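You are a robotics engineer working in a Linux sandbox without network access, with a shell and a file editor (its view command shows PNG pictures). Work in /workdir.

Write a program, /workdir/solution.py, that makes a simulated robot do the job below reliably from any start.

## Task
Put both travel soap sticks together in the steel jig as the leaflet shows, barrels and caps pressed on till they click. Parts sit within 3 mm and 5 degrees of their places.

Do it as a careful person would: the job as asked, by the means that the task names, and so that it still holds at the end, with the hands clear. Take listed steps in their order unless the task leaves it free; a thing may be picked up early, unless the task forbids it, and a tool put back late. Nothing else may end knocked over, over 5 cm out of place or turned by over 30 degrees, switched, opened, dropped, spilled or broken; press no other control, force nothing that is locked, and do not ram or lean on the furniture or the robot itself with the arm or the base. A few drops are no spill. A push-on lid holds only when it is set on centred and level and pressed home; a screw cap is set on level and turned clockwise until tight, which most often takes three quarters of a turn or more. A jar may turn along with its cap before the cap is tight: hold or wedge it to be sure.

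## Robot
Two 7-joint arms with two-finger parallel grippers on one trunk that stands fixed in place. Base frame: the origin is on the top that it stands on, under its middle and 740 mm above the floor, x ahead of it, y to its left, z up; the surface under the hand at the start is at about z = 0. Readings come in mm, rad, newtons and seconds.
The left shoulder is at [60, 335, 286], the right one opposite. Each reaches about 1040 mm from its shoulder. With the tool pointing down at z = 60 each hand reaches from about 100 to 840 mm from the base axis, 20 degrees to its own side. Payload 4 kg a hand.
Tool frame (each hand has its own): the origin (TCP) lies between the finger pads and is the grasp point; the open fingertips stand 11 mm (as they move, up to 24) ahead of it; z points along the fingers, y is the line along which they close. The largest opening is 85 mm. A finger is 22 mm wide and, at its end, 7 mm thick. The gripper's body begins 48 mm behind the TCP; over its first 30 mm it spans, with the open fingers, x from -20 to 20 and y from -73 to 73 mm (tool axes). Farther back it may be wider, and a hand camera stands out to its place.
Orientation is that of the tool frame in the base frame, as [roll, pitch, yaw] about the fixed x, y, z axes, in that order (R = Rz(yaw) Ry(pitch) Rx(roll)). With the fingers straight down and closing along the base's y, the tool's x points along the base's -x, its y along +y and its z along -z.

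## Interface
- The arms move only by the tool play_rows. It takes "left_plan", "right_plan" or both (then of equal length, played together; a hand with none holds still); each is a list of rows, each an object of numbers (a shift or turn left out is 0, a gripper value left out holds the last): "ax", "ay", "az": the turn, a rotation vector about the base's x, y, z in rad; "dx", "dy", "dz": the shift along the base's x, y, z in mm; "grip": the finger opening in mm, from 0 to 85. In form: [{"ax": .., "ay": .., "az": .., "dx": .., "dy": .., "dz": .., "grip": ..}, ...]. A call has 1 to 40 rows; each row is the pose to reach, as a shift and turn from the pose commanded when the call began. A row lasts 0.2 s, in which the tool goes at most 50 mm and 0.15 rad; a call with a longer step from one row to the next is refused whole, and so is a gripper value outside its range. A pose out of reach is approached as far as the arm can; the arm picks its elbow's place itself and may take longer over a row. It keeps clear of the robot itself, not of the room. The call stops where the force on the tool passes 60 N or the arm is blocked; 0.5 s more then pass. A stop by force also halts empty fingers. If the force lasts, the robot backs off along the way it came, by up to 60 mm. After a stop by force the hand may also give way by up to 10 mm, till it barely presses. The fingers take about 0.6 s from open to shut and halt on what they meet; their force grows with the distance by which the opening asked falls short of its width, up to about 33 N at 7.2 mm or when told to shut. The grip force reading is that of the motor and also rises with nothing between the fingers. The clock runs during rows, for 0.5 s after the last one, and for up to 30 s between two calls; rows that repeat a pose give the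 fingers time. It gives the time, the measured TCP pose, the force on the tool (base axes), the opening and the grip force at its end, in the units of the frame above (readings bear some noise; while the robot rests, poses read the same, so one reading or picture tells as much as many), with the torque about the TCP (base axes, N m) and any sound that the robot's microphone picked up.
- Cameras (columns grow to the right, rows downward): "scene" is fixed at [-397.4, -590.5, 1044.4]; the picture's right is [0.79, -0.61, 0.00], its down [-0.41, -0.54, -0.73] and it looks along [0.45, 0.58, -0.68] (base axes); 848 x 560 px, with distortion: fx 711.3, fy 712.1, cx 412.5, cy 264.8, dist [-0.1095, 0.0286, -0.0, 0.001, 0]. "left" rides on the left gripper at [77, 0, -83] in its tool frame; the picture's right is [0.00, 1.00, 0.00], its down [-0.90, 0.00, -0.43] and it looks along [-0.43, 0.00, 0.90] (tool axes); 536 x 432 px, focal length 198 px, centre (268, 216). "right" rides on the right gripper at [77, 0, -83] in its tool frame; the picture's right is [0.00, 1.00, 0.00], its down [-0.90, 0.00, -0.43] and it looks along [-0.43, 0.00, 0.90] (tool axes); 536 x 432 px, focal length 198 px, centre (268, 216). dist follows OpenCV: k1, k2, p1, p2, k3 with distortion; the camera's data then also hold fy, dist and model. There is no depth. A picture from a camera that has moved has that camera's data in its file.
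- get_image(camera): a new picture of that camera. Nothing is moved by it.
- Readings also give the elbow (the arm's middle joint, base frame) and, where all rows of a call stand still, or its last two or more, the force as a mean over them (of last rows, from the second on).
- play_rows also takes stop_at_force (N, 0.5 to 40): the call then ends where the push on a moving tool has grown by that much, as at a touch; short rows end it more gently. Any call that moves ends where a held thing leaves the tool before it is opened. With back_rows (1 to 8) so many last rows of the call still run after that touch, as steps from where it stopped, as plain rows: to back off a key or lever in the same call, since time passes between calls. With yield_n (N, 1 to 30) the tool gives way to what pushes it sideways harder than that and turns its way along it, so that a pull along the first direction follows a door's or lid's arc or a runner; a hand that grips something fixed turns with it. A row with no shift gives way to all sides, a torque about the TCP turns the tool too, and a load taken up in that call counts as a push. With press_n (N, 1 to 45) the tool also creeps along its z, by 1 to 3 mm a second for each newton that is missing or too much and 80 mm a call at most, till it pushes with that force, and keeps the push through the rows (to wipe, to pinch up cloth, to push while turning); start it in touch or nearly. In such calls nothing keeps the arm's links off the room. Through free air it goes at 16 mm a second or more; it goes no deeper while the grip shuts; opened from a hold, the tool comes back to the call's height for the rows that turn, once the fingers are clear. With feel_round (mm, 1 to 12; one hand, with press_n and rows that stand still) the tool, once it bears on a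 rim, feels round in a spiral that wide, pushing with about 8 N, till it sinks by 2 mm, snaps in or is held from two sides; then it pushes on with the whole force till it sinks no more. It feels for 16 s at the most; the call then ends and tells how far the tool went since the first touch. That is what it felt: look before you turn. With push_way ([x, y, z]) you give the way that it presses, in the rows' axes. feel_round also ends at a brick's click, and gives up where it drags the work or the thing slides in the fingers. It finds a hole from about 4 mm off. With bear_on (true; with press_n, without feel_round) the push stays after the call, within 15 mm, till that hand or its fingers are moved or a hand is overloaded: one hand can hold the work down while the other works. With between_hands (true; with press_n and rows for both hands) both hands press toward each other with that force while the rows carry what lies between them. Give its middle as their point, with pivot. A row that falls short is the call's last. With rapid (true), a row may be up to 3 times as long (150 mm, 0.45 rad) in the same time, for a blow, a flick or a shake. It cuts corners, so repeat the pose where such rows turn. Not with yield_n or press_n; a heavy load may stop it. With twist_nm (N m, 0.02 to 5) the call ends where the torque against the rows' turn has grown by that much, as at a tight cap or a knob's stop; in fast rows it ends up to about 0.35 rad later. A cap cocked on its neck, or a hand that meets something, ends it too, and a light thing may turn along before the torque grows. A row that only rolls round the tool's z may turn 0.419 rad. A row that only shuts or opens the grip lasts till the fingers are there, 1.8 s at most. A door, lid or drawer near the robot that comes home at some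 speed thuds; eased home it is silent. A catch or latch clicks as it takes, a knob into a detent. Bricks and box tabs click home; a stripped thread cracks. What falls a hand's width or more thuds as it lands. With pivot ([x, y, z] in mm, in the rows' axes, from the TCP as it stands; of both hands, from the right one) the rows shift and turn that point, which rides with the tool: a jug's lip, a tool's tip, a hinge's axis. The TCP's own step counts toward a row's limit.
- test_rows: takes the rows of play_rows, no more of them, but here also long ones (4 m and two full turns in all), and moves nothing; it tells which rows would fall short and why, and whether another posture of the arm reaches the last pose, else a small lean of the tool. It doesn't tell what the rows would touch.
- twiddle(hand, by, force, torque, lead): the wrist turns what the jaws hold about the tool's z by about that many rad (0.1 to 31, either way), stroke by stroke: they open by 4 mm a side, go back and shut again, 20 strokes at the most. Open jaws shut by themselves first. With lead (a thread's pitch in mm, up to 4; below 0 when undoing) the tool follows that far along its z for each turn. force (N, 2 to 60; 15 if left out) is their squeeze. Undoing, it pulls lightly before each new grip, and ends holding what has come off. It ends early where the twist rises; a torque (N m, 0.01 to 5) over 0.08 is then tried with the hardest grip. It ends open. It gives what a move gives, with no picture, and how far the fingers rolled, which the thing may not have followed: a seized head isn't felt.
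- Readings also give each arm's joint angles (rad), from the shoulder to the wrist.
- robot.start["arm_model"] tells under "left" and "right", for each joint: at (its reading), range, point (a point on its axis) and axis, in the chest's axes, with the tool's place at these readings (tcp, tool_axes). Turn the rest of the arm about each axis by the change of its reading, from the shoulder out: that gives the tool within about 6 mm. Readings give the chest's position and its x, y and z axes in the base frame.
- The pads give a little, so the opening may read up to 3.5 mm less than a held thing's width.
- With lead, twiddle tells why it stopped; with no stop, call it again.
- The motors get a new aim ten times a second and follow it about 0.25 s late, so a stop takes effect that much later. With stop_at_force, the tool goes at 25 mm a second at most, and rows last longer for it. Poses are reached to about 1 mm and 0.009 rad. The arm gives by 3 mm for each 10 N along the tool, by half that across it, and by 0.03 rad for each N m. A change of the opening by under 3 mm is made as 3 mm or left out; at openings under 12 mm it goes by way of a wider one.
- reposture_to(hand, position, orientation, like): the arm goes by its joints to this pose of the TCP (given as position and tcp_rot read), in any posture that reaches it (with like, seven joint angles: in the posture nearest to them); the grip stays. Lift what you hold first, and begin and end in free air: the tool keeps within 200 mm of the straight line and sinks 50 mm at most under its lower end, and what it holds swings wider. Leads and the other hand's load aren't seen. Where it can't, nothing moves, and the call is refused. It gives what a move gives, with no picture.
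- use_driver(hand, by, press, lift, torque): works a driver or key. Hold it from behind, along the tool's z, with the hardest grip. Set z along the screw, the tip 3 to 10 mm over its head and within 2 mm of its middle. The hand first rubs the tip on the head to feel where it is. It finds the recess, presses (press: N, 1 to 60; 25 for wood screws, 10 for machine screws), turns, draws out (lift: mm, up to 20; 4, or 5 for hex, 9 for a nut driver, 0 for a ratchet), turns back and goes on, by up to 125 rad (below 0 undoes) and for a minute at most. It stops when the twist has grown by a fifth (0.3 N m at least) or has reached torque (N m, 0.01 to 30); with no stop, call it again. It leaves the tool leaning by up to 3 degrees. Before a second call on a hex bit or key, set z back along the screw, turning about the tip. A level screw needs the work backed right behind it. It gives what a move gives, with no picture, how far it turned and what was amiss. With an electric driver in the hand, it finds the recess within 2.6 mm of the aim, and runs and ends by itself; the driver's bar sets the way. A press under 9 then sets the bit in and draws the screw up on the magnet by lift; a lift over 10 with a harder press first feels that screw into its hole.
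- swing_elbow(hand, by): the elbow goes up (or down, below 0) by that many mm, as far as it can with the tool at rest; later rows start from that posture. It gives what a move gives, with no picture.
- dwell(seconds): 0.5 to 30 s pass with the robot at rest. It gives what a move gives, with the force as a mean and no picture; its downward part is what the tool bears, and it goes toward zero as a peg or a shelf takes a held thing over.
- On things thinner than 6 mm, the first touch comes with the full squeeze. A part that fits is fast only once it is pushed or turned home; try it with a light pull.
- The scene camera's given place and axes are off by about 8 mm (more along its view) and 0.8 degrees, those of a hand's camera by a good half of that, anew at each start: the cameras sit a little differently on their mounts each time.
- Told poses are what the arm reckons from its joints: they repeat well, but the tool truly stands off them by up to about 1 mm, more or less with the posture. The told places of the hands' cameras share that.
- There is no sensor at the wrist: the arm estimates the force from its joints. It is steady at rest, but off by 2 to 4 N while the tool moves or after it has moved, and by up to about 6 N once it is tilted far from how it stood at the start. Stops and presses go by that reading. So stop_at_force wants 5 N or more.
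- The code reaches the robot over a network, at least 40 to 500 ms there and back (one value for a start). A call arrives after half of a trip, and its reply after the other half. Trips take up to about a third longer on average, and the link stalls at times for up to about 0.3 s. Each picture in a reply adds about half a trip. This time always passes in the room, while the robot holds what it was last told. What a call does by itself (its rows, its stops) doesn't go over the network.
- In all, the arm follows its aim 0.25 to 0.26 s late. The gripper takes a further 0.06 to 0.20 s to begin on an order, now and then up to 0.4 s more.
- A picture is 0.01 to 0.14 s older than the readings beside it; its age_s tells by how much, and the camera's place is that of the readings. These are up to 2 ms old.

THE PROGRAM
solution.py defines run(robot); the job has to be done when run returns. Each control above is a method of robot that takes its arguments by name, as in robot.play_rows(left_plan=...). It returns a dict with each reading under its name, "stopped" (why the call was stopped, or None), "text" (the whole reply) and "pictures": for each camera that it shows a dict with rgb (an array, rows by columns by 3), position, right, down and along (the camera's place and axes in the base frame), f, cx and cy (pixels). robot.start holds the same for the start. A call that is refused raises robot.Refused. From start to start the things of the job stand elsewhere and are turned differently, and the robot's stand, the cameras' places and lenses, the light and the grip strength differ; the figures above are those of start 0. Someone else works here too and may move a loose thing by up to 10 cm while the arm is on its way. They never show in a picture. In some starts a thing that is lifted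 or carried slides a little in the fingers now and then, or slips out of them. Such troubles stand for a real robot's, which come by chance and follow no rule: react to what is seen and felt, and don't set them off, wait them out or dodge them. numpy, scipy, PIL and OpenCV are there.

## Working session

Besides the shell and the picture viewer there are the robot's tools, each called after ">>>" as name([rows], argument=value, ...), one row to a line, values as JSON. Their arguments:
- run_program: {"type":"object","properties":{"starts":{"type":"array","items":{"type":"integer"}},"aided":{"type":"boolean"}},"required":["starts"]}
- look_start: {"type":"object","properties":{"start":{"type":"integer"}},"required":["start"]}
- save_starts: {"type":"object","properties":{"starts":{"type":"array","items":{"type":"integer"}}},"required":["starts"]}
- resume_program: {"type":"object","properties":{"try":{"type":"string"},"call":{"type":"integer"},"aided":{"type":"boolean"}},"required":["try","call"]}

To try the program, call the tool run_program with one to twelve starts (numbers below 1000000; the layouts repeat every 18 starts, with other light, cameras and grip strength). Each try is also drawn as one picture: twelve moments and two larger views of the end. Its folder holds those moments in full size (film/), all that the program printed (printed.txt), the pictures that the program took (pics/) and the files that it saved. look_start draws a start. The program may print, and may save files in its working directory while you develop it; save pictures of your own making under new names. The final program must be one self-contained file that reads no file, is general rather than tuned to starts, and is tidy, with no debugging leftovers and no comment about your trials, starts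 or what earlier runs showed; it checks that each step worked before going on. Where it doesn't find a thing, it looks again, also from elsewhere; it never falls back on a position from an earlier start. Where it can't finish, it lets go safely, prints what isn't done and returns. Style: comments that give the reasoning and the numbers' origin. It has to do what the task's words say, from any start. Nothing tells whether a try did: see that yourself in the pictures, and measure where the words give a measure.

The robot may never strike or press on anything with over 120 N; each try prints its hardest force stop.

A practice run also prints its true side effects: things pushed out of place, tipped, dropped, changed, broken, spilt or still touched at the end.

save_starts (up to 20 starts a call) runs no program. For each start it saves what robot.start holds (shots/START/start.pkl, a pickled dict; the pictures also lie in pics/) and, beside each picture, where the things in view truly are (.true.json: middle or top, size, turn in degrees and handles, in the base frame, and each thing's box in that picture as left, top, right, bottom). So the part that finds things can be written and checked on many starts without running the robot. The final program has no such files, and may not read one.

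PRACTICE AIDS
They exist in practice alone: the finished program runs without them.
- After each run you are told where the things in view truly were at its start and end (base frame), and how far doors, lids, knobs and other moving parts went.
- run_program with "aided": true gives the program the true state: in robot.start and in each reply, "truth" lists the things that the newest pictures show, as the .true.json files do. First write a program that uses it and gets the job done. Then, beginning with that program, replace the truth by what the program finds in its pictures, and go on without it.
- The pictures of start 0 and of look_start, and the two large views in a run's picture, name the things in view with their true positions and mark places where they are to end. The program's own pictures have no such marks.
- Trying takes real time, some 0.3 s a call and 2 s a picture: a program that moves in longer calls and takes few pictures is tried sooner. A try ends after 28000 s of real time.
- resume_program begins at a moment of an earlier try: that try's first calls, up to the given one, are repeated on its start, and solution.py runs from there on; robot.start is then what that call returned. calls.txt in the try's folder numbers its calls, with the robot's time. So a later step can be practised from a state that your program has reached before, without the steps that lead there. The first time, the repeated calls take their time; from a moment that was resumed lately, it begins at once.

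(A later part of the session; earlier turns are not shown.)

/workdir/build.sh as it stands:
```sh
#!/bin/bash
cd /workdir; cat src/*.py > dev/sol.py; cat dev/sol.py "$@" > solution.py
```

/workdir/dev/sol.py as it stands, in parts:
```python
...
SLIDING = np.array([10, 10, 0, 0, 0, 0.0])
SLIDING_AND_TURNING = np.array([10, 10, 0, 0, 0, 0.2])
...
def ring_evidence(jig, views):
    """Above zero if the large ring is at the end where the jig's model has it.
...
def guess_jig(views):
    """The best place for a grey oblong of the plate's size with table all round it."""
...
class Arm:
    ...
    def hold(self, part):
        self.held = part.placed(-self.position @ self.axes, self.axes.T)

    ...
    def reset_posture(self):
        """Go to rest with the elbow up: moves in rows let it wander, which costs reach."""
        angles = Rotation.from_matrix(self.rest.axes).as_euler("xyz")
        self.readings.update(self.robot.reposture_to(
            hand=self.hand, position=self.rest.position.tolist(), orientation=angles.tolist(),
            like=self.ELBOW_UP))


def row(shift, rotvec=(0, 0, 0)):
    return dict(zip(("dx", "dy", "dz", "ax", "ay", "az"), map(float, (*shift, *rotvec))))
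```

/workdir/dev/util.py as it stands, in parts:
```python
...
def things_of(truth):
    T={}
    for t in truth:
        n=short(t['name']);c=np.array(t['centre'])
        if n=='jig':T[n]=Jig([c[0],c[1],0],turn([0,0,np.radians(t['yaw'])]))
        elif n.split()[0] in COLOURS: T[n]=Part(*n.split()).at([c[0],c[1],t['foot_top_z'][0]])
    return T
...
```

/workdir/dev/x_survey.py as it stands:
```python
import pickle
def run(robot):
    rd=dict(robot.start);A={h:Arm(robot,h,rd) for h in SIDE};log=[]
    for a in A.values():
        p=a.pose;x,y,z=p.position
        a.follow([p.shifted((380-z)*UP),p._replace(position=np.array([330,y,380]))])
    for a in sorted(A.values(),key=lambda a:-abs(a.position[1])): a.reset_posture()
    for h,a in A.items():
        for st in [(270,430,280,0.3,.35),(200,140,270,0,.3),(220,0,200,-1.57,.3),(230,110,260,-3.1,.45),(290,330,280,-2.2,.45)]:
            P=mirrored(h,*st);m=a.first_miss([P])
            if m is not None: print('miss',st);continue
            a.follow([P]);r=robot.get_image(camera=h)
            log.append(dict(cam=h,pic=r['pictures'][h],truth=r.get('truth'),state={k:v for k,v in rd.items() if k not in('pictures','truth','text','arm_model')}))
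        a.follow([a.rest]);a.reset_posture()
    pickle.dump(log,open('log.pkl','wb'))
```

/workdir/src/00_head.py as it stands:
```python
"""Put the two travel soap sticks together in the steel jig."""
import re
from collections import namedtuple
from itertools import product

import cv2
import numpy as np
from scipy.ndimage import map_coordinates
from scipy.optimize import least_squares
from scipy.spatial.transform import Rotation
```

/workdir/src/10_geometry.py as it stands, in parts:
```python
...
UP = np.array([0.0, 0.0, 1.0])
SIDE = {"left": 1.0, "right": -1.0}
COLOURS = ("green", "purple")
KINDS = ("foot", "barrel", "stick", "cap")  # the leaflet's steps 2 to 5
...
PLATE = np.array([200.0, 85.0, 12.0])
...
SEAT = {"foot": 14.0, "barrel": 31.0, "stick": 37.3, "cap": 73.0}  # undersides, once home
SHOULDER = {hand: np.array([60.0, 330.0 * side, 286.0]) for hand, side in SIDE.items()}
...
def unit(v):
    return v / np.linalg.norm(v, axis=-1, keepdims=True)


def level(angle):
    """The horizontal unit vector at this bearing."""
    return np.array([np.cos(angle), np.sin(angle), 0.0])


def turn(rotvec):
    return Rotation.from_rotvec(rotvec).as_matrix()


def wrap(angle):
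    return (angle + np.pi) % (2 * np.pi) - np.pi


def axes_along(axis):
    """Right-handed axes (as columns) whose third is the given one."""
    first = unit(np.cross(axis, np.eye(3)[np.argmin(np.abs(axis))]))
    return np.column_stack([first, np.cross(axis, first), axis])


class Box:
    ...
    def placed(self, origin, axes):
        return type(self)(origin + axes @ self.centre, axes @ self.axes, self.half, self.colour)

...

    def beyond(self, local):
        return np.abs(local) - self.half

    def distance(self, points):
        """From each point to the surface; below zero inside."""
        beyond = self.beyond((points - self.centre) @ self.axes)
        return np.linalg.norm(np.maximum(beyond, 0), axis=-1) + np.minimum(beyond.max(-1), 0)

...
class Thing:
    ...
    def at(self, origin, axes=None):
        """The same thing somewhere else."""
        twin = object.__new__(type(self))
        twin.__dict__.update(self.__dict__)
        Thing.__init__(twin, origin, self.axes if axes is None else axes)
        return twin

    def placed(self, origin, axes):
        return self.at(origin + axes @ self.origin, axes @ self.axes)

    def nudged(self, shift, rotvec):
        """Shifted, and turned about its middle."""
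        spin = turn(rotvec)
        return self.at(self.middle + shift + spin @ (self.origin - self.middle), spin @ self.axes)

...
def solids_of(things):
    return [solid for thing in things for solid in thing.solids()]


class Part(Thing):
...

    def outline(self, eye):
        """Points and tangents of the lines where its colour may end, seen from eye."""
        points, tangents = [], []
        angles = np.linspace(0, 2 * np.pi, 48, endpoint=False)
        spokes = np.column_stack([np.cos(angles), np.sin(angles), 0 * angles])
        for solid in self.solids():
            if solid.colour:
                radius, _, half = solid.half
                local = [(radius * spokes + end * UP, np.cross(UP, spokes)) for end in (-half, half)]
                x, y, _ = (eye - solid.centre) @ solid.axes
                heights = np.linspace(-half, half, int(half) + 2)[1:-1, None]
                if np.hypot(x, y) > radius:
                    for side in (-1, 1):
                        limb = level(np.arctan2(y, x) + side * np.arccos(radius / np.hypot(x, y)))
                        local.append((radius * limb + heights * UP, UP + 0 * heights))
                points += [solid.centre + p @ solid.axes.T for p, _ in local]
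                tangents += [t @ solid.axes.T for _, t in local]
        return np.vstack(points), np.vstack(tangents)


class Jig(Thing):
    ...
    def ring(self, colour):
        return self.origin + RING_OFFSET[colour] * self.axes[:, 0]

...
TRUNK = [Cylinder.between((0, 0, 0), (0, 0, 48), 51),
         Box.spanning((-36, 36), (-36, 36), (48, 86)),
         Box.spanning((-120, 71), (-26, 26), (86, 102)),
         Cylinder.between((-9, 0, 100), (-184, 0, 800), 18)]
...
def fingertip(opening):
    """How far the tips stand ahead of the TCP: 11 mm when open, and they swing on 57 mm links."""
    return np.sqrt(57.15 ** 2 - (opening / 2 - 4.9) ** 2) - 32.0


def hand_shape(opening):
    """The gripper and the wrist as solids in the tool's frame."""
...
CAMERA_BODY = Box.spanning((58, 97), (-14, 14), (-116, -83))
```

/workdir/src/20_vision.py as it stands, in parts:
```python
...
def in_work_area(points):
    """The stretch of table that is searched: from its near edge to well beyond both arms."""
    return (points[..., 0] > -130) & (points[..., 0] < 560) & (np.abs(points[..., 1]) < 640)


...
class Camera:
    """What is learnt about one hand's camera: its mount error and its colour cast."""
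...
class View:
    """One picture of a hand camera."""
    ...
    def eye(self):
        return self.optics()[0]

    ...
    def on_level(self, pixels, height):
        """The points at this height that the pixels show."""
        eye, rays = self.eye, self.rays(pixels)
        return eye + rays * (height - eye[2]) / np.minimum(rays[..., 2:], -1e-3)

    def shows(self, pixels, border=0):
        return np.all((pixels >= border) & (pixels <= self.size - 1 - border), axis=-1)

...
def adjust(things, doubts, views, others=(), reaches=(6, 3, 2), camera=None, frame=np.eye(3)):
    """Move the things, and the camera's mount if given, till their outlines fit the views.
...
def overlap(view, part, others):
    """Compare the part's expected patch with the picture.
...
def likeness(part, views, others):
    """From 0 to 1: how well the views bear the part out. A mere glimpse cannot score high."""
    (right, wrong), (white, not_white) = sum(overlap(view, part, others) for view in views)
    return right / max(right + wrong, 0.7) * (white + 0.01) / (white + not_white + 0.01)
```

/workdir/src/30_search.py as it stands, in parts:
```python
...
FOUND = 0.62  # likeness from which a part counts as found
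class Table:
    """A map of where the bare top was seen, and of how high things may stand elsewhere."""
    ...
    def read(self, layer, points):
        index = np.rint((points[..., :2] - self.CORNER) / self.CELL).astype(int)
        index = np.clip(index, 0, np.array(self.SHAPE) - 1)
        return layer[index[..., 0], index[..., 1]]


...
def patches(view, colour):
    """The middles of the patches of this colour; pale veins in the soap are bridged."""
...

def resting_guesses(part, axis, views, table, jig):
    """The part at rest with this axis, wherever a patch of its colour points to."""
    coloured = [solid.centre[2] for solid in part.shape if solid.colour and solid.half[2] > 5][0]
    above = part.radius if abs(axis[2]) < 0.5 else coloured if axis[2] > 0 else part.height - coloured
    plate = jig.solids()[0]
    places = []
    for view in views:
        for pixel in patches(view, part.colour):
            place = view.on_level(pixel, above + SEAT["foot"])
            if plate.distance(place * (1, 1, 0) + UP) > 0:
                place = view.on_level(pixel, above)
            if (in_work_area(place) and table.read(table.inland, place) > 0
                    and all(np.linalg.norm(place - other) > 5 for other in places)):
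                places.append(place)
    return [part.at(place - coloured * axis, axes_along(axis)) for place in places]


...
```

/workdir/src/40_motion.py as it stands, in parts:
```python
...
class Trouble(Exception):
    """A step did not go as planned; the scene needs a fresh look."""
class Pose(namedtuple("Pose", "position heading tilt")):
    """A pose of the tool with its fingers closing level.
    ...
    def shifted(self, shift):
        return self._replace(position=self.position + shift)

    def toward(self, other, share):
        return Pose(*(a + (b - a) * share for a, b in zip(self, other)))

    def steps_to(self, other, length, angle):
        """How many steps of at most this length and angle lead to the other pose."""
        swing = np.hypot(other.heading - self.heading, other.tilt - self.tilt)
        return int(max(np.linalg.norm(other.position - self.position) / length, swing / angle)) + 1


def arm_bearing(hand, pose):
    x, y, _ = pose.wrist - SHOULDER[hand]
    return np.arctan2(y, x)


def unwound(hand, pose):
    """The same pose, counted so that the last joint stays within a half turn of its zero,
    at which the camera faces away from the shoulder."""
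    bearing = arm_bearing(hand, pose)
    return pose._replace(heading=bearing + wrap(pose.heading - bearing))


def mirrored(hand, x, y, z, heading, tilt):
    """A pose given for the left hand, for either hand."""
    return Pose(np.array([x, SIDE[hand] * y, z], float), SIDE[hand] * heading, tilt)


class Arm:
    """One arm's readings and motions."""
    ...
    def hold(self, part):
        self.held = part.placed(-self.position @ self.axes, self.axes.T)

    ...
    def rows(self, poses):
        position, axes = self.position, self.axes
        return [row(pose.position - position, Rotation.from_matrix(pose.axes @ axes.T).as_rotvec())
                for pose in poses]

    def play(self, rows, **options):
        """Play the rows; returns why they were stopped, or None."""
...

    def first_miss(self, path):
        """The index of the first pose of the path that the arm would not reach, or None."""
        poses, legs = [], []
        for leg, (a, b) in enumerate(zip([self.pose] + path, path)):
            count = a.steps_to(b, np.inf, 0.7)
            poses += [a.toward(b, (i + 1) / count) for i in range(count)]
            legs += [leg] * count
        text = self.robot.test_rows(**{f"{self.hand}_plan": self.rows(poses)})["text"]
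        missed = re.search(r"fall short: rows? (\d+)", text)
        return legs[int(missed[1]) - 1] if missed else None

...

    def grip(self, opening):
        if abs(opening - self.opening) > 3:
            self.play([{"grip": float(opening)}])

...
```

```bash
cd /workdir && python3 - <<'E'
p='/workdir/src/10_geometry.py';s=open(p).read()
s=s.replace('''    def beyond(self, local):
        return np.abs(local) - self.half
''','''    def rounded(self, grid):
        return grid

    def surface(self):
        """Points all over it, at most 10 mm apart."""
        grid = np.array(list(product(*[np.linspace(-1, 1, int(half / 5) + 2) for half in self.half])))
        return self.centre + (self.rounded(grid[np.abs(grid).max(1) == 1]) * self.half) @ self.axes.T

    def beyond(self, local):
        return np.abs(local) - self.half
''')
s=s.replace('''    def beyond(self, local):
        radial =''','''    def rounded(self, grid):
        radial = np.maximum(np.hypot(grid[:, :1], grid[:, 1:2]), 1)
        return np.hstack([grid[:, :2] / radial, grid[:, 2:]])

    def beyond(self, local):
        radial =''')
s=s.replace('''    def outline(self, eye):
        corners =''','''    def seat(self, part):
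        """The part as it sits when it is home."""
        return part.at(self.ring(part.colour) + SEAT[part.kind] * UP, np.eye(3))

    def covers(self, point):
        return self.solids()[0].distance(np.array([*point[:2], 1.0])) < 0

    def outline(self, eye):
        corners =''')
s=s.replace('''def axes_along(axis):''','''def apart(a, b):
    """The horizontal distance between points."""
    return np.linalg.norm((a - b)[..., :2], axis=-1)


def axes_along(axis):''')
s=s.replace('''    def nudged(self''','''    def within(self, origin, axes):
        """As seen from the frame with this origin and these axes."""
        return self.placed(-origin @ axes, axes.T)

    def nudged(self''')
open(p,'w').write(s)

p='/workdir/src/00_head.py';s=open(p).read()
s=s.replace("from itertools import product","from functools import lru_cache\nfrom itertools import islice, product")
open(p,'w').write(s)

p='/workdir/src/30_search.py';s=open(p).read()
a=s.index("def resting_guesses")
s=s[:a]+'''def resting_guesses(part, axis, spots, table, jig):
    """The part at rest with this axis, wherever one of the (view, pixel) spots points to."""
    along = [solid.centre[2] for solid in part.shape if solid.colour and solid.half[2] > 5][0]
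    lying = abs(axis[2]) < 0.5
    above = part.radius if lying else along if axis[2] > 0 else part.height - along
    # Of a standing barrel's label only the near side shows.
    behind = 0.8 * part.radius if part.kind == "barrel" and not lying else 0
    places = []
    for view, pixel in spots:
        place = view.on_level(pixel, above + PLATE[2])
        if not jig.covers(place):
            place = view.on_level(pixel, above)
        place += behind * unit((place - view.eye) * (1, 1, 0))
        if (in_work_area(place) and table.read(table.inland, place) > 0
                and all(apart(place, other) > 5 for other in places)):
            places.append(place)
    return [part.at(place - along * axis, axes_along(axis)) for place in places]


def best_matches(guesses, doubts, views, known):
    """Fit the guesses and keep those that the views bear out: one for each part and place."""
    rated = []
    for guess in guesses:
        (part,), (seen,) = adjust([guess], [doubts], views, known)
        rated.append(((2 * likeness(part, views, known) + seen) / 3, part))
    found = []
    for score, part in sorted(rated, key=lambda entry: -entry[0]):
        if score > FOUND and all(other.name != part.name and apart(other.middle, part.middle) > 20
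                                 for other in found):
            found.append(part)
    return found


def search(parts, axes, doubts, views, table, jig, known):
    """Those of the parts that rest somewhere with one of these axes."""
    spots = {colour: [(view, pixel) for view in views for pixel in patches(view, colour)]
             for colour in COLOURS}
    guesses = []
    for part in parts:
        own = [guess for axis in axes for guess in resting_guesses(part, axis, spots[part.colour], table, jig)
               if all(apart(guess.middle, other.middle) > 20 for other in known)]
        guesses += sorted(own, key=lambda guess: -likeness(guess, views, [jig] + known))[:2 + len(axes) // 2]
    return best_matches(guesses, doubts, views, [jig] + known)


'''
open(p,'w').write(s)

p='/workdir/src/40_motion.py';s=open(p).read()
s=s.replace('''    def toward(self''','''    def raised(self, height):
        return self.shifted(max(height - self.position[2], 0) * UP)

    def toward(self''')
s=s.replace("part.placed(-self.position @ self.axes, self.axes.T)","part.within(self.position, self.axes)")
a=s.index("    def first_miss");b=s.index("    def grip(")
s=s[:a]+'''    def can_follow(self, path):
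        poses = subdivided([self.pose] + path, np.inf, 0.7)
        try:
            return "fall short" not in self.robot.test_rows(**{f"{self.hand}_plan": self.rows(poses)})["text"]
        except self.robot.Refused:
            return False

    def go(self, poses, **options):
        """One row for each pose; returns why the motion was stopped, or None."""
        for start in range(0, len(poses), 40):
            stopped = self.play(self.rows(poses[start:start + 40]), **options)
            if stopped:
                return stopped
        return None

    def arrive(self, poses, **options):
        stopped = self.go(poses + poses[-1:] * 2, **options)  # time to come to rest before a picture
        if stopped or np.linalg.norm(self.position - poses[-1].position) > 5:
            raise Trouble(f"the {self.hand} hand did not get where it should: {stopped or 'out of reach'}")

    def follow(self, path):
        """Go through the poses in straight legs, easing at each so that no corner is cut."""
        length, angle = (18, 0.075) if self.held else (30, 0.09)  # easing peaks at 1.5 times this
        self.arrive(subdivided([self.pose] + path, length, angle, lambda s: s * s * (3 - 2 * s)))

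    def creep(self, path):
        """Go through the poses slowly, ready to stop at an unexpected touch."""
        self.arrive(subdivided([self.pose] + path, 5, 0.05), stop_at_force=10)

    def feel(self, pose, force):
        """Go toward the pose at 7.5 mm/s, so that the stop's delay adds only about 6 N."""
        return self.go(subdivided([self.pose, pose], 1.5, 0.02) + [pose], stop_at_force=force)

'''+s[b:]
s=s.replace('''def arm_bearing''','''def subdivided(path, length, angle, ease=float):
    """The poses after the path's first, in steps of at most this length and angle."""
    return [a.toward(b, ease(share)) for a, b in zip(path, path[1:])
            for share in np.linspace(0, 1, a.steps_to(b, length, angle) + 1)[1:]]


def arm_bearing''')
open(p,'w').write(s)
E
cat > src/50_planning.py <<'E'

# ---------------------------------------------------------------------------
# Planning grips and paths
# ---------------------------------------------------------------------------

MARGIN = 6.0  # planned gap to anything that is not meant to be touched
LEEWAY = 3.0  # how much of it may be lost when a close look corrects a place
ROOMY = 20.0  # gaps from here on are all as good
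OVERHEAD = 85.0  # in transit, hand and load stay above the tallest loose part
HIGH = 230.0  # with the TCP this high, hand and load clear the finished cases and the bracket
HEADINGS = np.radians(np.arange(0, 360, 15))
FITTING_TILTS = np.radians([0, 10, -10, 20, -20, 30, -30, 40, -40, 50])
TURNING_TILTS = np.radians(np.arange(-175, 180, 10))
# Fingertips above a part's underside: 2 mm over the ring's rim for a foot and over the
# barrel's for a stick; barrel and cap get the pads' whole length, for pressing.
GRIP_HEIGHT = {"foot": 8.0, "barrel": 14.0, "stick": 56.0, "cap": 9.0}


def grip_at(part, tilt, pad_point, height):
    """The part in the tool's frame: upright when the tool has this tilt, and with the point
    between the pads on its axis at this height."""
    axes = Pose(None, 0.0, tilt).axes
    tcp = height * UP - axes @ (pad_point + fingertip(2 * part.radius) * UP)
    return part.at(np.zeros(3), np.eye(3)).within(tcp, axes)


def grips(part, goal):
    """The ways to hold the part between these two poses, the plainest first."""
    if min(part.axis[2], goal.axis[2]) < 0.9:
        # To be turned over, a part is held at its middle by the very tips.
        return [grip_at(part, tilt, -2 * UP, part.height / 2) for tilt in TURNING_TILTS]
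    # The more the pads are tilted, the nearer to their low corner they have to take it.
    corners = -11 * np.clip(FITTING_TILTS / np.radians(45), -1, 1)
    return [grip_at(part, tilt, np.array([x, 0, 0]), GRIP_HEIGHT[part.kind] + (11 - abs(x)) * abs(np.sin(tilt)))
            for tilt, x in zip(FITTING_TILTS, corners)]


def open_for(part):
    return 2 * part.radius + 14


def holding_pose(hand, held, part, heading):
    """The pose with this heading in which what is held coincides with the part."""
    lean = np.arctan2(part.axis @ level(heading), part.axis[2])
    pose = Pose(None, heading, wrap(np.arctan2(held.axis[0], -held.axis[2]) - lean))
    # Of a standing part the underside matters most.
    along = 0 if part.axis[2] > 0.9 else part.height / 2
    position = part.origin + along * part.axis - pose.axes @ (held.origin + along * held.axis)
    return unwound(hand, pose._replace(position=position))


def headings_for(part):
    """The fingers have to close square to the part's axis."""
    if abs(part.axis[2]) > np.cos(0.15):
        return HEADINGS
    return np.arctan2(part.axis[1], part.axis[0]) + np.array([0, np.pi])


@lru_cache(maxsize=None)
def hand_points(opening):
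    return np.vstack([solid.surface() for solid in hand_shape(opening) + [CAMERA_BODY]])


class Space:
    """Where one hand, with a given opening and load, may go.

    The solids that are `close`, like the table, need no margin: they are what the part rests on."""

    def __init__(self, hand, opening, held, table, solids, close=()):
        self.hand, self.table, self.solids = hand, table, [*solids, *close]
        self.bodies = [hand_points(round(opening))]
        if held:
            self.bodies.append(np.vstack([solid.surface() for solid in held.solids()]))
        self.credit = np.r_[np.zeros(len(solids)), np.full(len(close) + 1, MARGIN)]
        corners = np.array([solid.corners() for solid in self.solids])
        self.low, self.high = corners.min(1) - ROOMY, corners.max(1) + ROOMY

    def gaps(self, pose):
        """From the hand and the load (rows) to each solid and to the table (columns)."""
        gaps = np.full((len(self.bodies), len(self.credit)), ROOMY)
        for own, body in zip(gaps, self.bodies):
            points = pose.position + body @ pose.axes.T
            own[-1] = np.min(points[:, 2] - self.table.read(self.table.heights, points))
            for i in np.flatnonzero(np.all((points.min(0) < self.high) & (points.max(0) > self.low), 1)):
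                own[i] = self.solids[i].distance(points[points[:, 2] < self.high[i, 2]]).min()
        return np.minimum(gaps, ROOMY) + self.credit

    def in_reach(self, pose):
        """The elbow folds till the wrist is 243 mm from the shoulder, and the last joint turns
        3.05 rad each way. The wrist also keeps off the shoulder's axis and away from walls."""
        wrist, shoulder = pose.wrist, SHOULDER[self.hand]
        return (255 < np.linalg.norm(wrist - shoulder) < 715 and apart(wrist, shoulder) > 110
                and -150 < wrist[0] < 500 and -0.9 < pose.tilt < 1.2
                and abs(pose.heading - arm_bearing(self.hand, pose)) < 2.8)

    def allows(self, path, margin):
        """Each pose after the first keeps the margin; the way there loses none of what there was."""
        if not all(self.in_reach(pose) and self.gaps(pose).min() >= margin for pose in path[:0:-1]):
            return False
        least = np.minimum(self.gaps(path[0]), margin) - 1
        return all(self.in_reach(pose) and np.all(self.gaps(pose) >= least)
                   for pose in subdivided(path, 15, 0.05))

    def way_out(self, pose, lift, margin):
        """The poses from this one up into the open, the first `lift` mm straight up; or None.

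        Where something overhangs, the way slants, or it runs level till it is clear."""
        lowest = min(np.min(body @ pose.axes[2]) for body in self.bodies) + pose.position[2]
        rise = max(OVERHEAD - lowest, lift + 15)
        for aside, is_level in [(0, False), *product((-25, 25, -50, 50, -80, 80), (False, True))]:
            shift = aside * level(pose.heading)
            corners = [lift * UP] + [shift + lift * UP] * is_level + [shift + rise * UP]
            way = [pose] + [pose.shifted(corner) for corner in corners]
            if self.allows(way + [way[-1].raised(HIGH)], margin):
                return way
        return None

    def crossings(self, start, goal, margin):
        """Paths between two poses in the open, the lowest and most direct first.

        The detours do their turning in front of the robot, where there is most room."""
        for height, hub in product((0, 150, 190, HIGH, 300, 380), (None, (240, 100), (300, 250))):
            path = [start.raised(height), goal.raised(height), goal]
            if hub:
                place = mirrored(self.hand, *hub, max(pose.position[2] for pose in path), 0, 0).position
                path[1:1] = [start._replace(position=place), goal._replace(position=place)]
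            path = [b for a, b in zip([start] + path, path) if a.steps_to(b, 0.1, 0.001) > 1] or [goal]
            if self.allows([start] + path, margin):
                yield path


E
cat > src/60_scene.py <<'E'
Move = namedtuple("Move", "arm held pick goal place")  # pick and place are headings


class Scene:
    """What is known of the things, and what can be done with them."""

    def __init__(self, arms):
        self.arms = arms
        self.table = self.jig = None
        self.parts = {}  # by name, those whose resting place is known
        self.chance = np.random.default_rng(0)
        self.setbacks = 0  # with the present part; each makes the next choice of grip more varied

    def things(self, without=None):
        return [thing for thing in (self.jig, *self.parts.values()) if not without or thing.name != without.name]

    def beneath(self, part):
        """The jig and the parts on which this one rests."""
        stack = [other for other in self.things(part)[1:] if apart(other.middle, part.middle) < 12]
        return stack + [self.jig] * bool(self.jig.covers(part.middle))

    def seat(self, part):
        """Where the part belongs: on its foot's axis, which has 0.75 mm of play in the ring."""
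        seat = self.jig.seat(part)
        base = self.parts.get(f"{part.colour} {'foot' if part.kind == 'barrel' else 'barrel'}")
        if part.kind != "foot" and base and apart(base.origin, seat.origin) < 3:
            seat = seat.at([*base.origin[:2], seat.origin[2]])
        return seat

    def space(self, arm, opening, held, close=()):
        names = [thing.name for thing in (*close, held) if thing]
        solids = TRUNK + solids_of(thing for thing in self.things() if thing.name not in names)
        solids += solids_of(other for other in self.arms if other is not arm)
        return Space(arm.hand, opening, held, self.table, solids, solids_of(close))

    def way(self, arm, pose, part, held, margin=MARGIN):
        """The way out from where the part rests: with it in the fingers, or leaving it there."""
        close = self.beneath(part)
        top = max([solid.corners()[:, 2].max() for solid in solids_of(close)], default=0)
        lift = max(top - part.origin[2], 0) + 6
        if held:
            return self.space(arm, 2 * part.radius, held, close).way_out(pose, lift, margin)
        return self.space(arm, open_for(part), None, close + [part]).way_out(pose, lift, margin)

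    def route(self, arm, lead, way, opening, held, margin=MARGIN):
        """A path that the arm can follow from the end of `lead` to the top of a way, and on down it."""
        crossings = self.space(arm, opening, held).crossings((lead or [arm.pose])[-1], way[-1], margin)
        return next((path for path in islice(crossings, 3) if arm.can_follow(lead + path + way[-2::-1])), None)

    def stances(self, arm, held, part):
        """The poses in which the arm has room to hold the part where it rests, each with a cost."""
        space, options = None, []
        for heading in headings_for(part):
            pose = holding_pose(arm.hand, held, part, heading)
            space = space or self.space(arm, open_for(part), None, self.beneath(part) + [part])
            if space.in_reach(pose) and (gaps := space.gaps(pose)[0]).min() >= MARGIN:
                cramped = 1 - gaps[space.credit == 0].min() / ROOMY
                wound = (pose.heading - arm_bearing(arm.hand, pose)) / 2.8
                stretched = (np.linalg.norm(pose.wrist - SHOULDER[arm.hand]) - 460) / 230
                whim = 0.5 * self.setbacks * self.chance.random()
                options.append((3 * cramped + wound ** 4 + stretched ** 4 + whim, pose))
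        return options

    def passable(self, arm, held, part, options):
        """The best few of the stances that can be entered and left, as (empty, loaded) ways."""
        for _, pose in sorted(options, key=lambda option: option[0])[:8]:
            loaded = self.way(arm, pose, part, held)
            empty = loaded and self.way(arm, pose, part, None)
            if empty:
                yield empty, loaded

    def delivery(self, arm, lead, held, goal, options=None):
        """The heading with which the arm can set what it holds down at the goal, or None."""
        heading = (lead or [arm.pose])[-1].heading
        options = [(cost + 0.2 * abs(pose.heading - heading), pose)
                   for cost, pose in options or self.stances(arm, held, goal)]
        for _, way in self.passable(arm, held, goal, options):
            if self.route(arm, lead, way, 2 * held.radius, held):
                return way[0].heading
        return None

    def move(self, part, goal):
        """A way for one hand to take the part and set it down at the goal, or None."""
        candidates = []
        for held, arm in product(grips(part, goal), self.arms):
            picks = self.stances(arm, held, part)
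            places = picks and self.stances(arm, held, goal)
            if places:
                cost = sum(min(cost + 2 * abs(pose.tilt) + 2 * pose.tilt ** 2 for cost, pose in options)
                           for options in (picks, places))
                candidates.append((cost, arm, held, picks, places))
        for _, arm, held, picks, places in sorted(candidates, key=lambda candidate: candidate[0]):
            for empty, loaded in self.passable(arm, held, part, picks):
                path = self.route(arm, [], empty, open_for(part), None)
                if path:
                    place = self.delivery(arm, path + empty[-2::-1] + loaded[1:], held, goal, places)
                    if place is not None:
                        return Move(arm, held, empty[0].heading, goal, place)
                    break
        return None

    def stopovers(self, part, axes):
        """The part at rest, with each of these axes, on the emptiest spots that both arms reach."""
        spots = np.array(list(product(range(130, 331, 10), range(-250, 251, 10), [0.0])))
        room = np.min([solid.distance(spots + 10 * UP) for solid in TRUNK + solids_of(self.things(part))]
                      + [self.table.read(self.table.inland, spots) - 40], axis=0)
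        for _ in range(4):
            spot = spots[room.argmax()]
            if room.max() < part.radius + MARGIN:
                return
            room[apart(spots, spot) < 80] = 0
            for axis in axes:
                middle = spot + UP * (part.height / 2 if axis[2] else part.radius)
                yield part.at(middle - axis * part.height / 2, axes_along(axis))

    def plan(self, part):
        """The part's next move. Upside down, it is laid on its side; from its side it is stood
        up; standing, it is fitted. Where it is too awkwardly placed for that, it is first
        carried to a spot where it is not."""
        stages = [[-UP], LYING, [UP]]
        stage = int(np.rint(part.axis[2])) + 1

        def onward(start):
            goals = [self.seat(part)] if stage == 2 else self.stopovers(part, stages[stage + 1])
            return next(filter(None, (self.move(start, goal) for goal in goals)), None)

        detours = filter(None, (self.move(part, stop) for stop in self.stopovers(part, stages[stage])))
        return onward(part) or next((move for move in detours if onward(move.goal)), None)


E
sed -i 's/^FOUND = 0.62.*/LYING = [level(angle) for angle in np.radians(np.arange(0, 360, 30))]\nFOUND = 0.62  # score from which a part counts as found/' src/30_search.py
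cat > dev/plan.py <<'E'
from util import *
import time,json
class FakeRobot:
    class Refused(Exception):pass
    def test_rows(s,**k): return dict(text='ok')
def load(f):
    L=pickle.load(open(f+'/log.pkl','rb'));cams={h:Camera() for h in SIDE};V=[];TT={}
    for l in L:
        A={h:Arm(None,h,l['state']) for h in SIDE}
        V.append(View(l['pic'],cams[l['cam']],TRUNK+[s for a in A.values() for s in a.solids()]));TT.update(things_of(l['truth']))
    rd={**{k:v for k,v in L[0]['state'].items() if k.startswith('right')},**{k:v for k,v in L[-1]['state'].items() if k.startswith('left')}}
    S=Scene([Arm(FakeRobot(),h,rd) for h in SIDE]);S.table=Table(V);S.jig=TT.pop('jig');S.parts=TT
    return S
if __name__=='__main__':
  for f in sys.argv[1:]:
    S=load(f);out=[];t0=time.time()
    for k in KINDS:
        for c in COLOURS:
            n=c+' '+k
            for i in range(3):
                m=S.plan(S.parts[n])
                if not m: out.append(n+' NONE');S.parts[n]=S.seat(S.parts[n]);break
                out.append('%s%s:%s%.0f(%.0f,%.0f)'%(c[0],k[0],m.arm.hand[0].upper(),np.degrees(np.arctan2(m.held.axis[0],-m.held.axis[2])),np.degrees(m.pick),np.degrees(m.place)))
                S.parts[n]=m.goal
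                if m.goal.origin[2]>5:break
                out[-1]+='*'
    print(f[5:],' '.join(out),round(time.time()-t0),flush=True)
E
./build.sh dev/x_survey.py; time python3 dev/plan.py runs/009* runs/010*
```

```text
009_start0 gf:R0(45,45) pf:L-30(45,-0) gb:R0(60,60) pb:R-10(-15,15) green stick NONE purple stick NONE green cap NONE purple cap NONE 223
009_start14 gf:L0(-90,-135) pf:L0(-45,-45) gb:L0(-105,-135) pb:L0(-60,-45) green stick NONE purple stick NONE green cap NONE purple cap NONE 147
009_start15 gf:L-10(45,-0) pf:L0(-60,-60) gb:L0(-90,-15) pb:L0(-75,-75) green stick NONE purple stick NONE green cap NONE purple cap NONE 166
Still running in the background as job /tmp/bash_jobs.1000/f75b484f279b (pid 2060).
```

```bash
cd /workdir && kill -- -$(cat /tmp/bash_jobs.1000/f75b484f279b/pid); python3 - <<'E'
p='/workdir/src/50_planning.py';s=open(p).read()
s=s.replace('''        self.credit = np.r_[np.zeros(len(solids)), np.full(len(close) + 1, MARGIN)]
''','''        self.credit = np.zeros((len(self.bodies), len(self.solids) + 1))
        self.credit[0, len(solids):] = self.credit[1:, -1] = MARGIN
        self.credit[1:, len(solids):-1] = np.inf
''').replace("np.full((len(self.bodies), len(self.credit)), ROOMY)","np.full(self.credit.shape, ROOMY)")
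open(p,'w').write(s)
p='/workdir/src/60_scene.py';s=open(p).read()
s=s.replace("space.gaps(pose)[0])","space.gaps(pose))")
open(p,'w').write(s)
E
./build.sh dev/x_survey.py; export OMP_NUM_THREADS=1 OPENBLAS_NUM_THREADS=1; timeout 300 python3 -m cProfile -s tottime dev/plan.py runs/009_start0 | head -30 | cut -c1-200
```

```text
009_start0 gf:R0(45,45) pf:L-30(45,-0) gb:R0(60,60) pb:R-10(-15,15) gs:L0(-90,-90) ps:R0(60,60) gc:L-10(15,-15) pc:R-10(15,15) 6
         3237981 function calls (3220681 primitive calls) in 7.103 seconds

   Ordered by: internal time

   ncalls  tottime  percall  cumtime  percall filename:lineno(function)
   207908    1.787    0.000    1.787    0.000 {method 'reduce' of 'numpy.ufunc' objects}
     5679    0.972    0.000    4.523    0.001 sol.py:925(gaps)
    50104    0.487    0.000    2.257    0.000 sol.py:101(distance)
    43202    0.354    0.000    0.602    0.000 sol.py:129(beyond)
    76923    0.274    0.000    0.672    0.000 _linalg.py:2623(norm)
     6122    0.259    0.000    0.434    0.000 sol.py:571(read)
    43214    0.171    0.000    0.201    0.000 shape_base.py:380(stack)
    42963    0.161    0.000    0.217    0.000 sol.py:686(axes)
     6130    0.113    0.000    0.130    0.000 _methods.py:98(_clip)
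     7224    0.099    0.000    0.300    0.000 sol.py:887(holding_pose)
       20    0.095    0.005    0.095    0.005 {built-in method scipy.ndimage._nd_image.geometric_transform}
    76051    0.095    0.000    0.095    0.000 {built-in method numpy.array}
    92/89    0.088    0.001    0.091    0.001 {built-in method _imp.create_dynamic}
     4468    0.067    0.000    0.092    0.000 sol.py:754(axes)
    17871    0.060    0.000    0.060    0.000 sol.py:87(corners)
      301    0.059    0.000    5.267    0.017 sol.py:1028(stances)
    17292    0.054    0.000    0.175    0.000 sol.py:717(arm_bearing)
    29374    0.053    0.000    0.203    0.000 sol.py:692(wrist)
     3490    0.050    0.000    0.165    0.000 numeric.py:1556(cross)
     1021    0.048    0.000    0.048    0.000 {method 'read' of '_io.BufferedReader' objects}
       10    0.047    0.005    0.131    0.013 sol.py:323(colour_maps)
      514    0.045    0.000    0.045    0.000 {built-in method marshal.loads}
       10    0.041    0.004    0.042    0.004 sol.py:352(project)
    20942    0.040    0.000    0.063    0.000 numeric.py:1420(normalize_axis_tuple)
```

```bash
cd /workdir && export OMP_NUM_THREADS=1 OPENBLAS_NUM_THREADS=1; ls -d runs/009* runs/010* | timeout 500 xargs -P2 -n1 python3 dev/plan.py
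```

```text
009_start14 gf:L0(-90,-135) pf:L0(-45,-45) gb:L0(-105,-135) pb:L0(-60,-45) gs:L-20(60,30) ps:R-10(150,75) gc:L-20(-30,30) pc:L0(-75,-45) 5
009_start0 gf:R0(45,45) pf:L-30(45,-0) gb:R0(60,60) pb:R-10(-15,15) gs:L0(-90,-90) ps:R0(60,60) gc:L-10(15,-15) pc:R-10(15,15) 6
009_start15 gf:L-10(45,-0) pf:L0(-60,-60) gb:L0(-90,-15) pb:L0(-75,-75) gs:L0(-75,-30) ps:R0(75,75) gc:L0(-60,-30) pc:L0(-75,-75) 6
009_start5 gf:R-10(-45,0) pf:L-10(-120,-0) gb:R0(75,75) pb:L-10(-60,-0) gs:R0(75,75) ps:L0(-75,-0) gc:L0(-75,-75) pc:R0(60,0) 5
010_start1 gf:R0(15,15) pf:R0(60,45) gb:L-20(45,-90) pb:R0(30,30) gs:R0(30,15) ps:R0(75,45) gc:R0(60,15) pc:R0(45,45) 5
010_start10 gf:L0(-60,-60) pf:R-20(15,30) gb:R0(60,60) pb:L0(-75,-75) gs:L0(-75,-75) ps:R0(75,75) gc:R0(75,75) pc:L0(-150,-135) 7
010_start17 gf:L0(-105,-105) pf:R0(90,90) gb:L0(-75,-75) pb:R0(75,75) gs:R0(75,75) ps:R-30(-60,-60) gc:R0(75,75) pc:L0(-90,-90) 6
010_start16 gf:R-10(90,225) pf:R0(90,90) gb:R-10(180,210) pb:R0(90,90) green stick NONE ps:R0(60,60) gc:L-20(30,-75) pc:R0(45,45) 10
010_start2 gf:R0(90,90) pf:R0(45,45) gb:R0(75,75) pb:L0(-90,-45) gs:L-30(15,15) ps:R0(60,60) gc:L0(-15,-15) pc:L0(-75,-75) 7
010_start26 gf:L0(-105,-45) pf:L0(-165,-165) gb:L0(-135,-180) pb:L0(-60,-60) gs:L0(-60,-30) ps:R0(75,75) gc:R-20(15,45) pc:L0(-75,-75) 8
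010_start3 gf:L10(-75,-75) pf:R0(90,90) gb:R0(60,60) pb:L0(-75,-75) gs:L0(-90,-90) ps:R-20(-45,-15) gc:L-20(0,0) pc:L0(-150,-150) 7
010_start4 gf:L-10(-15,-15) pf:L0(-90,-90) gb:R-10(60,60) pb:L-10(15,15) gs:L0(-60,-60) ps:R0(45,45) gc:R0(75,75) pc:L0(-60,-60) 9
010_start6 gf:R-10(-30,-30) pf:L-20(15,15) gb:L0(-75,-75) pb:R-10(-45,0) gs:R0(90,90) ps:L0(-75,-75) gc:L-10(-240,-150) pc:R0(60,60) 5
010_start7 gf:L-10(-60,-60) pf:R0(105,105) gb:R0(0,-0) pb:L-10(30,30) gs:R0(0,-0) ps:R0(75,75) gc:R0(75,75) pc:L-10(45,30) 7
```

```bash
cd /workdir && python3 - <<'E'
p='/workdir/src/50_planning.py';s=open(p).read()
s=s.replace('''def grips(part, goal):
    """The ways to hold the part between these two poses, the plainest first."""
    if min(part.axis[2], goal.axis[2]) < 0.9:
        # To be turned over, a part is held at its middle by the very tips.''','''def grips(part, fitting):
    """The ways to hold the part."""
    if not fitting:
        # To be fetched or turned over, a part is held at its middle by the very tips.''')
open(p,'w').write(s)
p='/workdir/src/60_scene.py';s=open(p).read()
s=s.replace("grips(part, goal)","grips(part, self.jig.covers(goal.origin))")
open(p,'w').write(s)
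E
cat > src/70_job.py <<'E'
# ---------------------------------------------------------------------------
# The job
# ---------------------------------------------------------------------------

# Poses of the left hand (x, y, z, heading, tilt) from which its camera sees the table ahead,
# round the pole and on both sides of the arm's column.
STATIONS = [(270, 430, 280, 0.3, 0.35), (200, 140, 270, 0.0, 0.3), (220, 0, 200, -1.57, 0.3),
            (230, 110, 260, -3.1, 0.45), (290, 330, 280, -2.2, 0.45)]
CLICKING = ("barrel", "cap")
PECKS = [np.zeros(3)] + [1.2 * level(angle) for angle in np.radians([0, 180, 90, 270, 45, 225, 135, 315])]


class Job:
    def __init__(self, robot):
        self.robot = robot
        readings = dict(robot.start)
        self.arms = [Arm(robot, hand, readings) for hand in SIDE]
        self.scene = Scene(self.arms)
        self.parts = [Part(colour, kind) for kind in KINDS for colour in COLOURS]
        self.clicked = set()

    def look(self, arm):
        picture = self.robot.get_image(camera=arm.hand)["pictures"][arm.hand]
        return View(picture, arm.camera, TRUNK + solids_of(self.arms))

    def travel(self, arm, way):
        """Go from the open to the top of this way."""
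        path = self.scene.route(arm, [], way, arm.opening, arm.held, MARGIN - LEEWAY)
        if not path:
            raise Trouble(f"the {arm.hand} hand finds no clear path")
        arm.follow(path)

    def retire(self, arm):
        self.travel(arm, [arm.rest])
        arm.reset_posture()

    def get_ready(self):
        """Take both hands up, back from the leaflet, and out to their sides."""
        for arm in self.arms:
            high = arm.pose.raised(arm.rest.position[2])
            arm.follow([high, high.shifted((330 - high.position[0], 0, 0))])
        for arm in sorted(self.arms, key=lambda arm: -abs(arm.position[1])):
            arm.reset_posture()

    def tour(self):
        views = []
        for arm in self.arms:
            for station in STATIONS:
                pose = mirrored(arm.hand, *station)
                if arm.can_follow([pose]):
                    arm.follow([pose])
                    views.append(self.look(arm))
            arm.follow([arm.rest])
            arm.reset_posture()
        return views

    def survey(self):
        scene, views = self.scene, self.tour()
        first = scene.table is None
        jig = guess_jig(views)
        by_camera = [(arm.camera, [view for view in views if view.camera is arm.camera]) for arm in self.arms]
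        for camera, own in by_camera:
            (jig,), _ = adjust([jig], [SLIDING_AND_TURNING], own, (), (12, 8, 4, 2), camera if first else None)
        if first:
            scene.table = Table(views)
        if (ring_evidence(jig, views) if first else jig.axes[:, 0] @ scene.jig.axes[:, 0]) < 0:
            jig = jig.at(jig.origin, turn(np.pi * UP) @ jig.axes)
        before = [part.within(scene.jig.origin, scene.jig.axes).placed(jig.origin, jig.axes)
                  if scene.jig.covers(part.middle) else part for part in scene.parts.values()]
        found = best_matches(before, SLIDING, views, [jig])
        missing = [part for part in self.parts if all(part.name != other.name for other in found)]
        found += search(missing, [UP], SLIDING, views, scene.table, jig, found)
        things = [jig] + found
        for camera, own in by_camera:
            things, _ = adjust(things, [SLIDING_AND_TURNING] + [SLIDING] * len(found), own, (), (3, 2), camera)
        scene.jig, scene.parts = things[0], {part.name: part for part in things[1:]}

    def check_surroundings(self, arm, view):
        """Make sure that nothing near the hand has been moved."""
        for part in self.scene.parts.values():
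            if apart(part.middle, arm.position) < 200:
                others = self.scene.things(part) + ([arm.load] if arm.held else [])
                right, wrong = overlap(view, part, others)[0]
                if wrong > 0.4 + 2 * right:
                    raise Trouble(f"the {part.name} is not where it was")

    def measure(self, part, view, doubts, reaches=(6, 3, 2)):
        """The part's exact pose, from a view in which it should show."""
        (found,), (seen,) = adjust([part], [doubts], [view], self.scene.things(part), reaches)
        self.note("measure", found, part, seen)
        if seen < 0.4:
            raise Trouble(f"the {part.name} is not where it should be")
        return found

    def note(self, *args):
        pass

    def way(self, arm, held, part, heading, loaded):
        pose = holding_pose(arm.hand, held, part, heading)
        way = self.scene.way(arm, pose, part, held if loaded else None, MARGIN - LEEWAY)
        if not way:
            raise Trouble(f"there is no room for the hand at the {part.name}")
        return way

    def pick(self, arm, part, held, heading):
        arm.grip(open_for(part))
        self.travel(arm, self.way(arm, held, part, heading, False))
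        view = self.look(arm)
        self.check_surroundings(arm, view)
        part = self.scene.parts[part.name] = self.measure(part, view, SLIDING)
        arm.creep(self.way(arm, held, part, heading, False)[::-1])
        arm.grip(0)
        self.note("width", arm.opening)
        if abs(arm.opening - 2 * part.radius) > 4:
            raise Trouble(f"the fingers missed the {part.name}")
        part = self.measure(part, self.look(arm), SLIDING)
        way = self.way(arm, part.within(arm.position, arm.axes), part, heading, True)
        arm.hold(part)
        del self.scene.parts[part.name]
        arm.follow(way[1:])

    def aim(self, arm, goal):
        """Look at the held part and at where it is to go; returns the corrected goal."""
        scene, view = self.scene, self.look(arm)
        self.check_surroundings(arm, view)
        (load,), (seen,) = adjust([arm.load], [np.array([3, 0.3, 3, 0, 0.1, 0])], [view], scene.things(),
                                  (10, 6, 3, 2), frame=arm.axes)
        self.note("held", load, arm.load, seen)
        if np.linalg.norm(load.origin - arm.load.origin) > 2:
            arm.hold(load)
        if not scene.jig.covers(goal.origin):
            return goal
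        (jig,), (seen,) = adjust([scene.jig], [SLIDING_AND_TURNING], [view], scene.things()[1:] + [arm.load])
        self.note("jig", jig, scene.jig, seen)
        if seen < 0.5:
            raise Trouble("the jig is not where it was")
        for part in scene.things()[1:]:
            if jig.covers(part.middle):
                scene.parts[part.name] = part.within(scene.jig.origin, scene.jig.axes).placed(jig.origin, jig.axes)
        scene.jig = jig
        for part in scene.beneath(goal)[:-1]:
            (found,), (seen,) = adjust([part], [SLIDING / 10], [view], scene.things(part) + [arm.load], (3, 2))
            self.note("base", found, part, seen)
            scene.parts[part.name] = found
        return scene.seat(goal)

    def insert(self, arm, goal, heading):
        """Lower the held part to its seat; where it catches on a rim, try again a little aside."""
        arm.clicked = False
        for peck in PECKS:
            goal = self.aim(arm, goal)
            home, hover = self.way(arm, arm.held, goal.at(goal.origin + peck), heading, True)[:2]
            arm.arrive([hover])
            self.note("aligned", arm.position - hover.position)
            arm.feel(home.shifted(-4 * UP), 6)
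            proud = arm.load.origin[2] - goal.origin[2]
            self.note("felt", proud, arm.read("contact_force"), arm.position - home.position)
            if goal.kind in CLICKING and proud < 5.5:
                self.press(arm, proud)
                self.note("pressed", arm.clicked, arm.read("contact_force"), arm.position - home.position)
            if arm.clicked if goal.kind in CLICKING else proud < 2:
                return goal
            arm.follow([hover])
        raise Trouble(f"the {goal.name} does not go home")

    def press(self, arm, proud):
        """Push with up to about 30 N, then take the load off again.

        The arm gives by 0.3 mm/N along the tool and by half that across it, which tells where
        to aim for a force that points straight down."""
        along = arm.axes[:, 2]
        give = -0.15 * (UP + along * along[2])
        rows = [row(share * (28 * give - proud * UP)) for share in np.linspace(0.125, 1, 8)]
        arm.play(rows + rows[-1:] + [row(force * give - proud * UP) for force in (14, 0, -5)])

    def release(self, arm, part):
        self.scene.parts[part.name], arm.held = part, None
        arm.grip(open_for(part))
        self.withdraw(arm, part)

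    def withdraw(self, arm, part):
        pose = arm.pose
        way = self.scene.way(arm, pose, part, None, 0)
        arm.follow(way[1:] if way else [pose.raised(HIGH)])

    def deliver(self, arm, goal, heading):
        self.travel(arm, self.way(arm, arm.held, goal, heading, True))
        goal = self.aim(arm, goal)
        way = self.way(arm, arm.held, goal, heading, True)
        arm.creep(way[:0:-1])
        if self.scene.jig.covers(goal.origin):
            goal = self.insert(arm, goal, heading)
            self.clicked.add(goal.name)
        else:
            arm.feel(way[0].shifted(-4 * UP), 5)
        self.release(arm, goal)
        self.scene.parts[goal.name] = self.measure(goal, self.look(arm), np.array([3, 3, 3, 0, 0, 0]))

    def is_home(self, part):
        found = self.scene.parts.get(part.name)
        return (found is not None and np.linalg.norm(found.origin - self.scene.jig.seat(part).origin) < 4
                and (part.kind not in CLICKING or part.name in self.clicked))

    def advance(self, part):
        if part.name not in self.scene.parts:
            raise Trouble(f"the {part.name} was not found")
        part = self.scene.parts[part.name]
        move = self.scene.plan(part)
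        if not move:
            raise Trouble(f"no hand can get at the {part.name}")
        self.note("move", move)
        self.pick(move.arm, part, move.held, move.pick)
        self.deliver(move.arm, move.goal, move.place)
        self.retire(move.arm)

    def recover(self, part):
        for arm in self.arms:
            if np.linalg.norm(arm.position - arm.rest.position) > 10:
                if arm.held:
                    raise RuntimeError("holding")
                arm.grip(open_for(part))
                self.withdraw(arm, self.scene.parts.get(part.name, part))
                self.retire(arm)
        self.survey()

    def work(self):
        self.get_ready()
        self.survey()
        for part in self.parts:
            for self.scene.setbacks in range(4):
                try:
                    while not self.is_home(part):
                        self.advance(part)
                    break
                except Trouble as trouble:
                    print(trouble)
                    self.recover(part)
            else:
                return


def run(robot):
    Job(robot).work()
E
cat > dev/x_log.py <<'E'

import pickle,traceback
np.set_printoptions(suppress=True,precision=1,linewidth=200)
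LOG=[];TXT=[];TRUTH={}
def _short(n): return n.replace(' case','').replace(' soap','').replace('steel ','')
class Rec:
    def __init__(s,r): s.r=r;s.start=r.start;s.Refused=r.Refused;s.n=0
    def __getattr__(s,name):
        def f(**k):
            r=getattr(s.r,name)(**k);s.n+=1
            if name=='get_image':
                s.last=r
                for t in r.get('truth') or []: TRUTH[_short(t['name'])]=t
            else:
                ex=[l for l in r['text'].split('\n') if l.startswith('heard') or 'fall short' in l or 'fell short' in l]
                if ex or (r.get('stopped') and 'as much as' not in r['stopped']): TXT.append('  #%d %s %s %s'%(s.n,name,r.get('stopped'),[e[:170] for e in ex]))
            return r
        return f
class DevJob(Job):
    def look(s,arm):
        v=Job.look(s,arm);r=s.robot.last
        pk=lambda t:(t.name,t.origin,t.axes)
        LOG.append(dict(cam=arm.hand,n=s.robot.n,pic=r['pictures'][arm.hand],truth=r.get('truth'),mount=arm.camera.mount.copy(),cast=arm.camera.cast,
            things=[pk(t) for t in s.scene.things() if t],load=pk(arm.load) if arm.held else None,
            state={k:v for k,v in arm.readings.items() if k not in('pictures','truth','text','arm_model')}))
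        return v
    def note(s,tag,*a):
        if tag=='move':
            m=a[0];t='MOVE %s %s tilt %.0f pick %.0f place %.0f goal %s %s'%(m.held.name,m.arm.hand,np.degrees(np.arctan2(m.held.axis[0],-m.held.axis[2])),np.degrees(m.pick),np.degrees(m.place),m.goal.origin,m.goal.axis)
        elif isinstance(a[0],Thing):
            f,o,seen=a;T=TRUTH.get(f.name);t='  %s %s d%s lean %.1f seen %.2f'%(tag,f.name,f.origin-o.origin,np.degrees(np.arccos(min(1,f.axes[2,2]))),seen)
            if T: t+=' err%s tilt %s'%(f.middle-T['centre'],T.get('tilt'))
        else: t='  %s %s'%(tag,' '.join(str(np.round(x,1)) if not isinstance(x,(bool,str)) else str(x) for x in a))
        TXT.append('[%d/%d]'%(s.robot.n,len(LOG)-1)+t)
_print=print
def print(*a):
    TXT.append('!! '+' '.join(map(str,a)));_print(*a)
def run(robot):
    try: DevJob(Rec(robot)).work()
    except Exception: print(traceback.format_exc()[-700:])
    pickle.dump(LOG,open('log.pkl','wb'));open('notes.txt','w').write('\n'.join(TXT)+'\n')
E
./build.sh dev/x_log.py; export OMP_NUM_THREADS=1 OPENBLAS_NUM_THREADS=1; python3 dev/plan.py runs/010_start16; df -h /workdir | tail -1
```

```text
010_start16 gf:R-10(90,225) pf:R0(90,90) gb:R-10(180,210) pb:R0(90,90) gs:L-25(-30,-15)* gs:R-10(60,-45) ps:R0(60,60) gc:L-20(30,-75) pc:R0(45,45) 9
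/dev/vda        252G  1.8G   80G   3% /
```

>>> run_program(starts=[2], aided=true)

```text
start 2: the program ran to its end; ended at 448 s after 238 calls; force stops 0; side effects: stick large barrel is still touched; picture: runs/011_start2/film.png
truly, at the start (base frame, mm): steel jig middle [171.0, -33.0, 10.0], turned -70.0 degrees; purple case foot middle [163.0, 237.0, 12.0], turned 87.0 degrees; purple soap stick middle [292.0, -11.0, 35.0], turned -50.0 degrees; green case foot middle [90.0, 116.0, 12.0], turned 6.0 degrees; green soap stick middle [142.0, -309.0, 35.0], turned -7.0 degrees; purple case barrel middle [40.0, -95.0, 30.0], turned -11.0 degrees; purple case cap middle [170.0, -218.0, 20.0], turned 13.0 degrees; green case barrel middle [257.0, 193.0, 30.0], turned 58.0 degrees; green case cap middle [318.0, 268.0, 20.0], turned -123.0 degrees; soap stick leaflet middle [445.0, -36.0, 133.0], turned -94.0 degrees
truly, at the end (base frame, mm): steel jig middle [171.0, -33.0, 10.0], turned -70.0 degrees; purple case foot middle [153.0, 16.0, 26.0], turned 74.0 degrees; purple soap stick middle [292.0, -11.0, 35.0], turned -50.0 degrees; green case foot middle [189.0, -82.0, 26.0], turned 8.0 degrees; green soap stick middle [142.0, -309.0, 35.0], turned -7.0 degrees; purple case barrel middle [153.0, 16.0, 68.0], turned 32.0 degrees; purple case cap middle [170.0, -218.0, 20.0], turned 13.0 degrees; green case barrel middle [189.0, -82.0, 61.0], turned 60.0 degrees; green case cap middle [318.0, 268.0, 20.0], turned -123.0 degrees; soap stick leaflet middle [445.0, -36.0, 133.0], turned -94.0 degrees
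the purple foot slipped out of the fingers
the purple barrel does not go home
.place)
    ~~~~~~~~~~~~^^^^^^^^^^^^^^^^^^^^^^^^^^^^^^^^^
  File "solution.py", line 1300, in deliver
    goal = self.insert(arm, goal, heading)
  File "solution.py", line 1272, in insert
    raise Trouble(f"the {goal.name} does not go home")
<run_path>.Trouble: the purple barrel does not go home

During handling of the above exception, another exception occurred:

Traceback (most recent call last):
  File "solution.py", line 1390, in run
    try: DevJob(Rec(robot)).work()
         ~~~~~~~~~~~~~~~~~~~~~~~^^
  File "solution.py", line 1345, in work
    self.recover(part)
    ~~~~~~~~~~~~^^^^^^
  File "solution.py", line 1328, in recover
    raise RuntimeError("holding")
RuntimeError: holding
```

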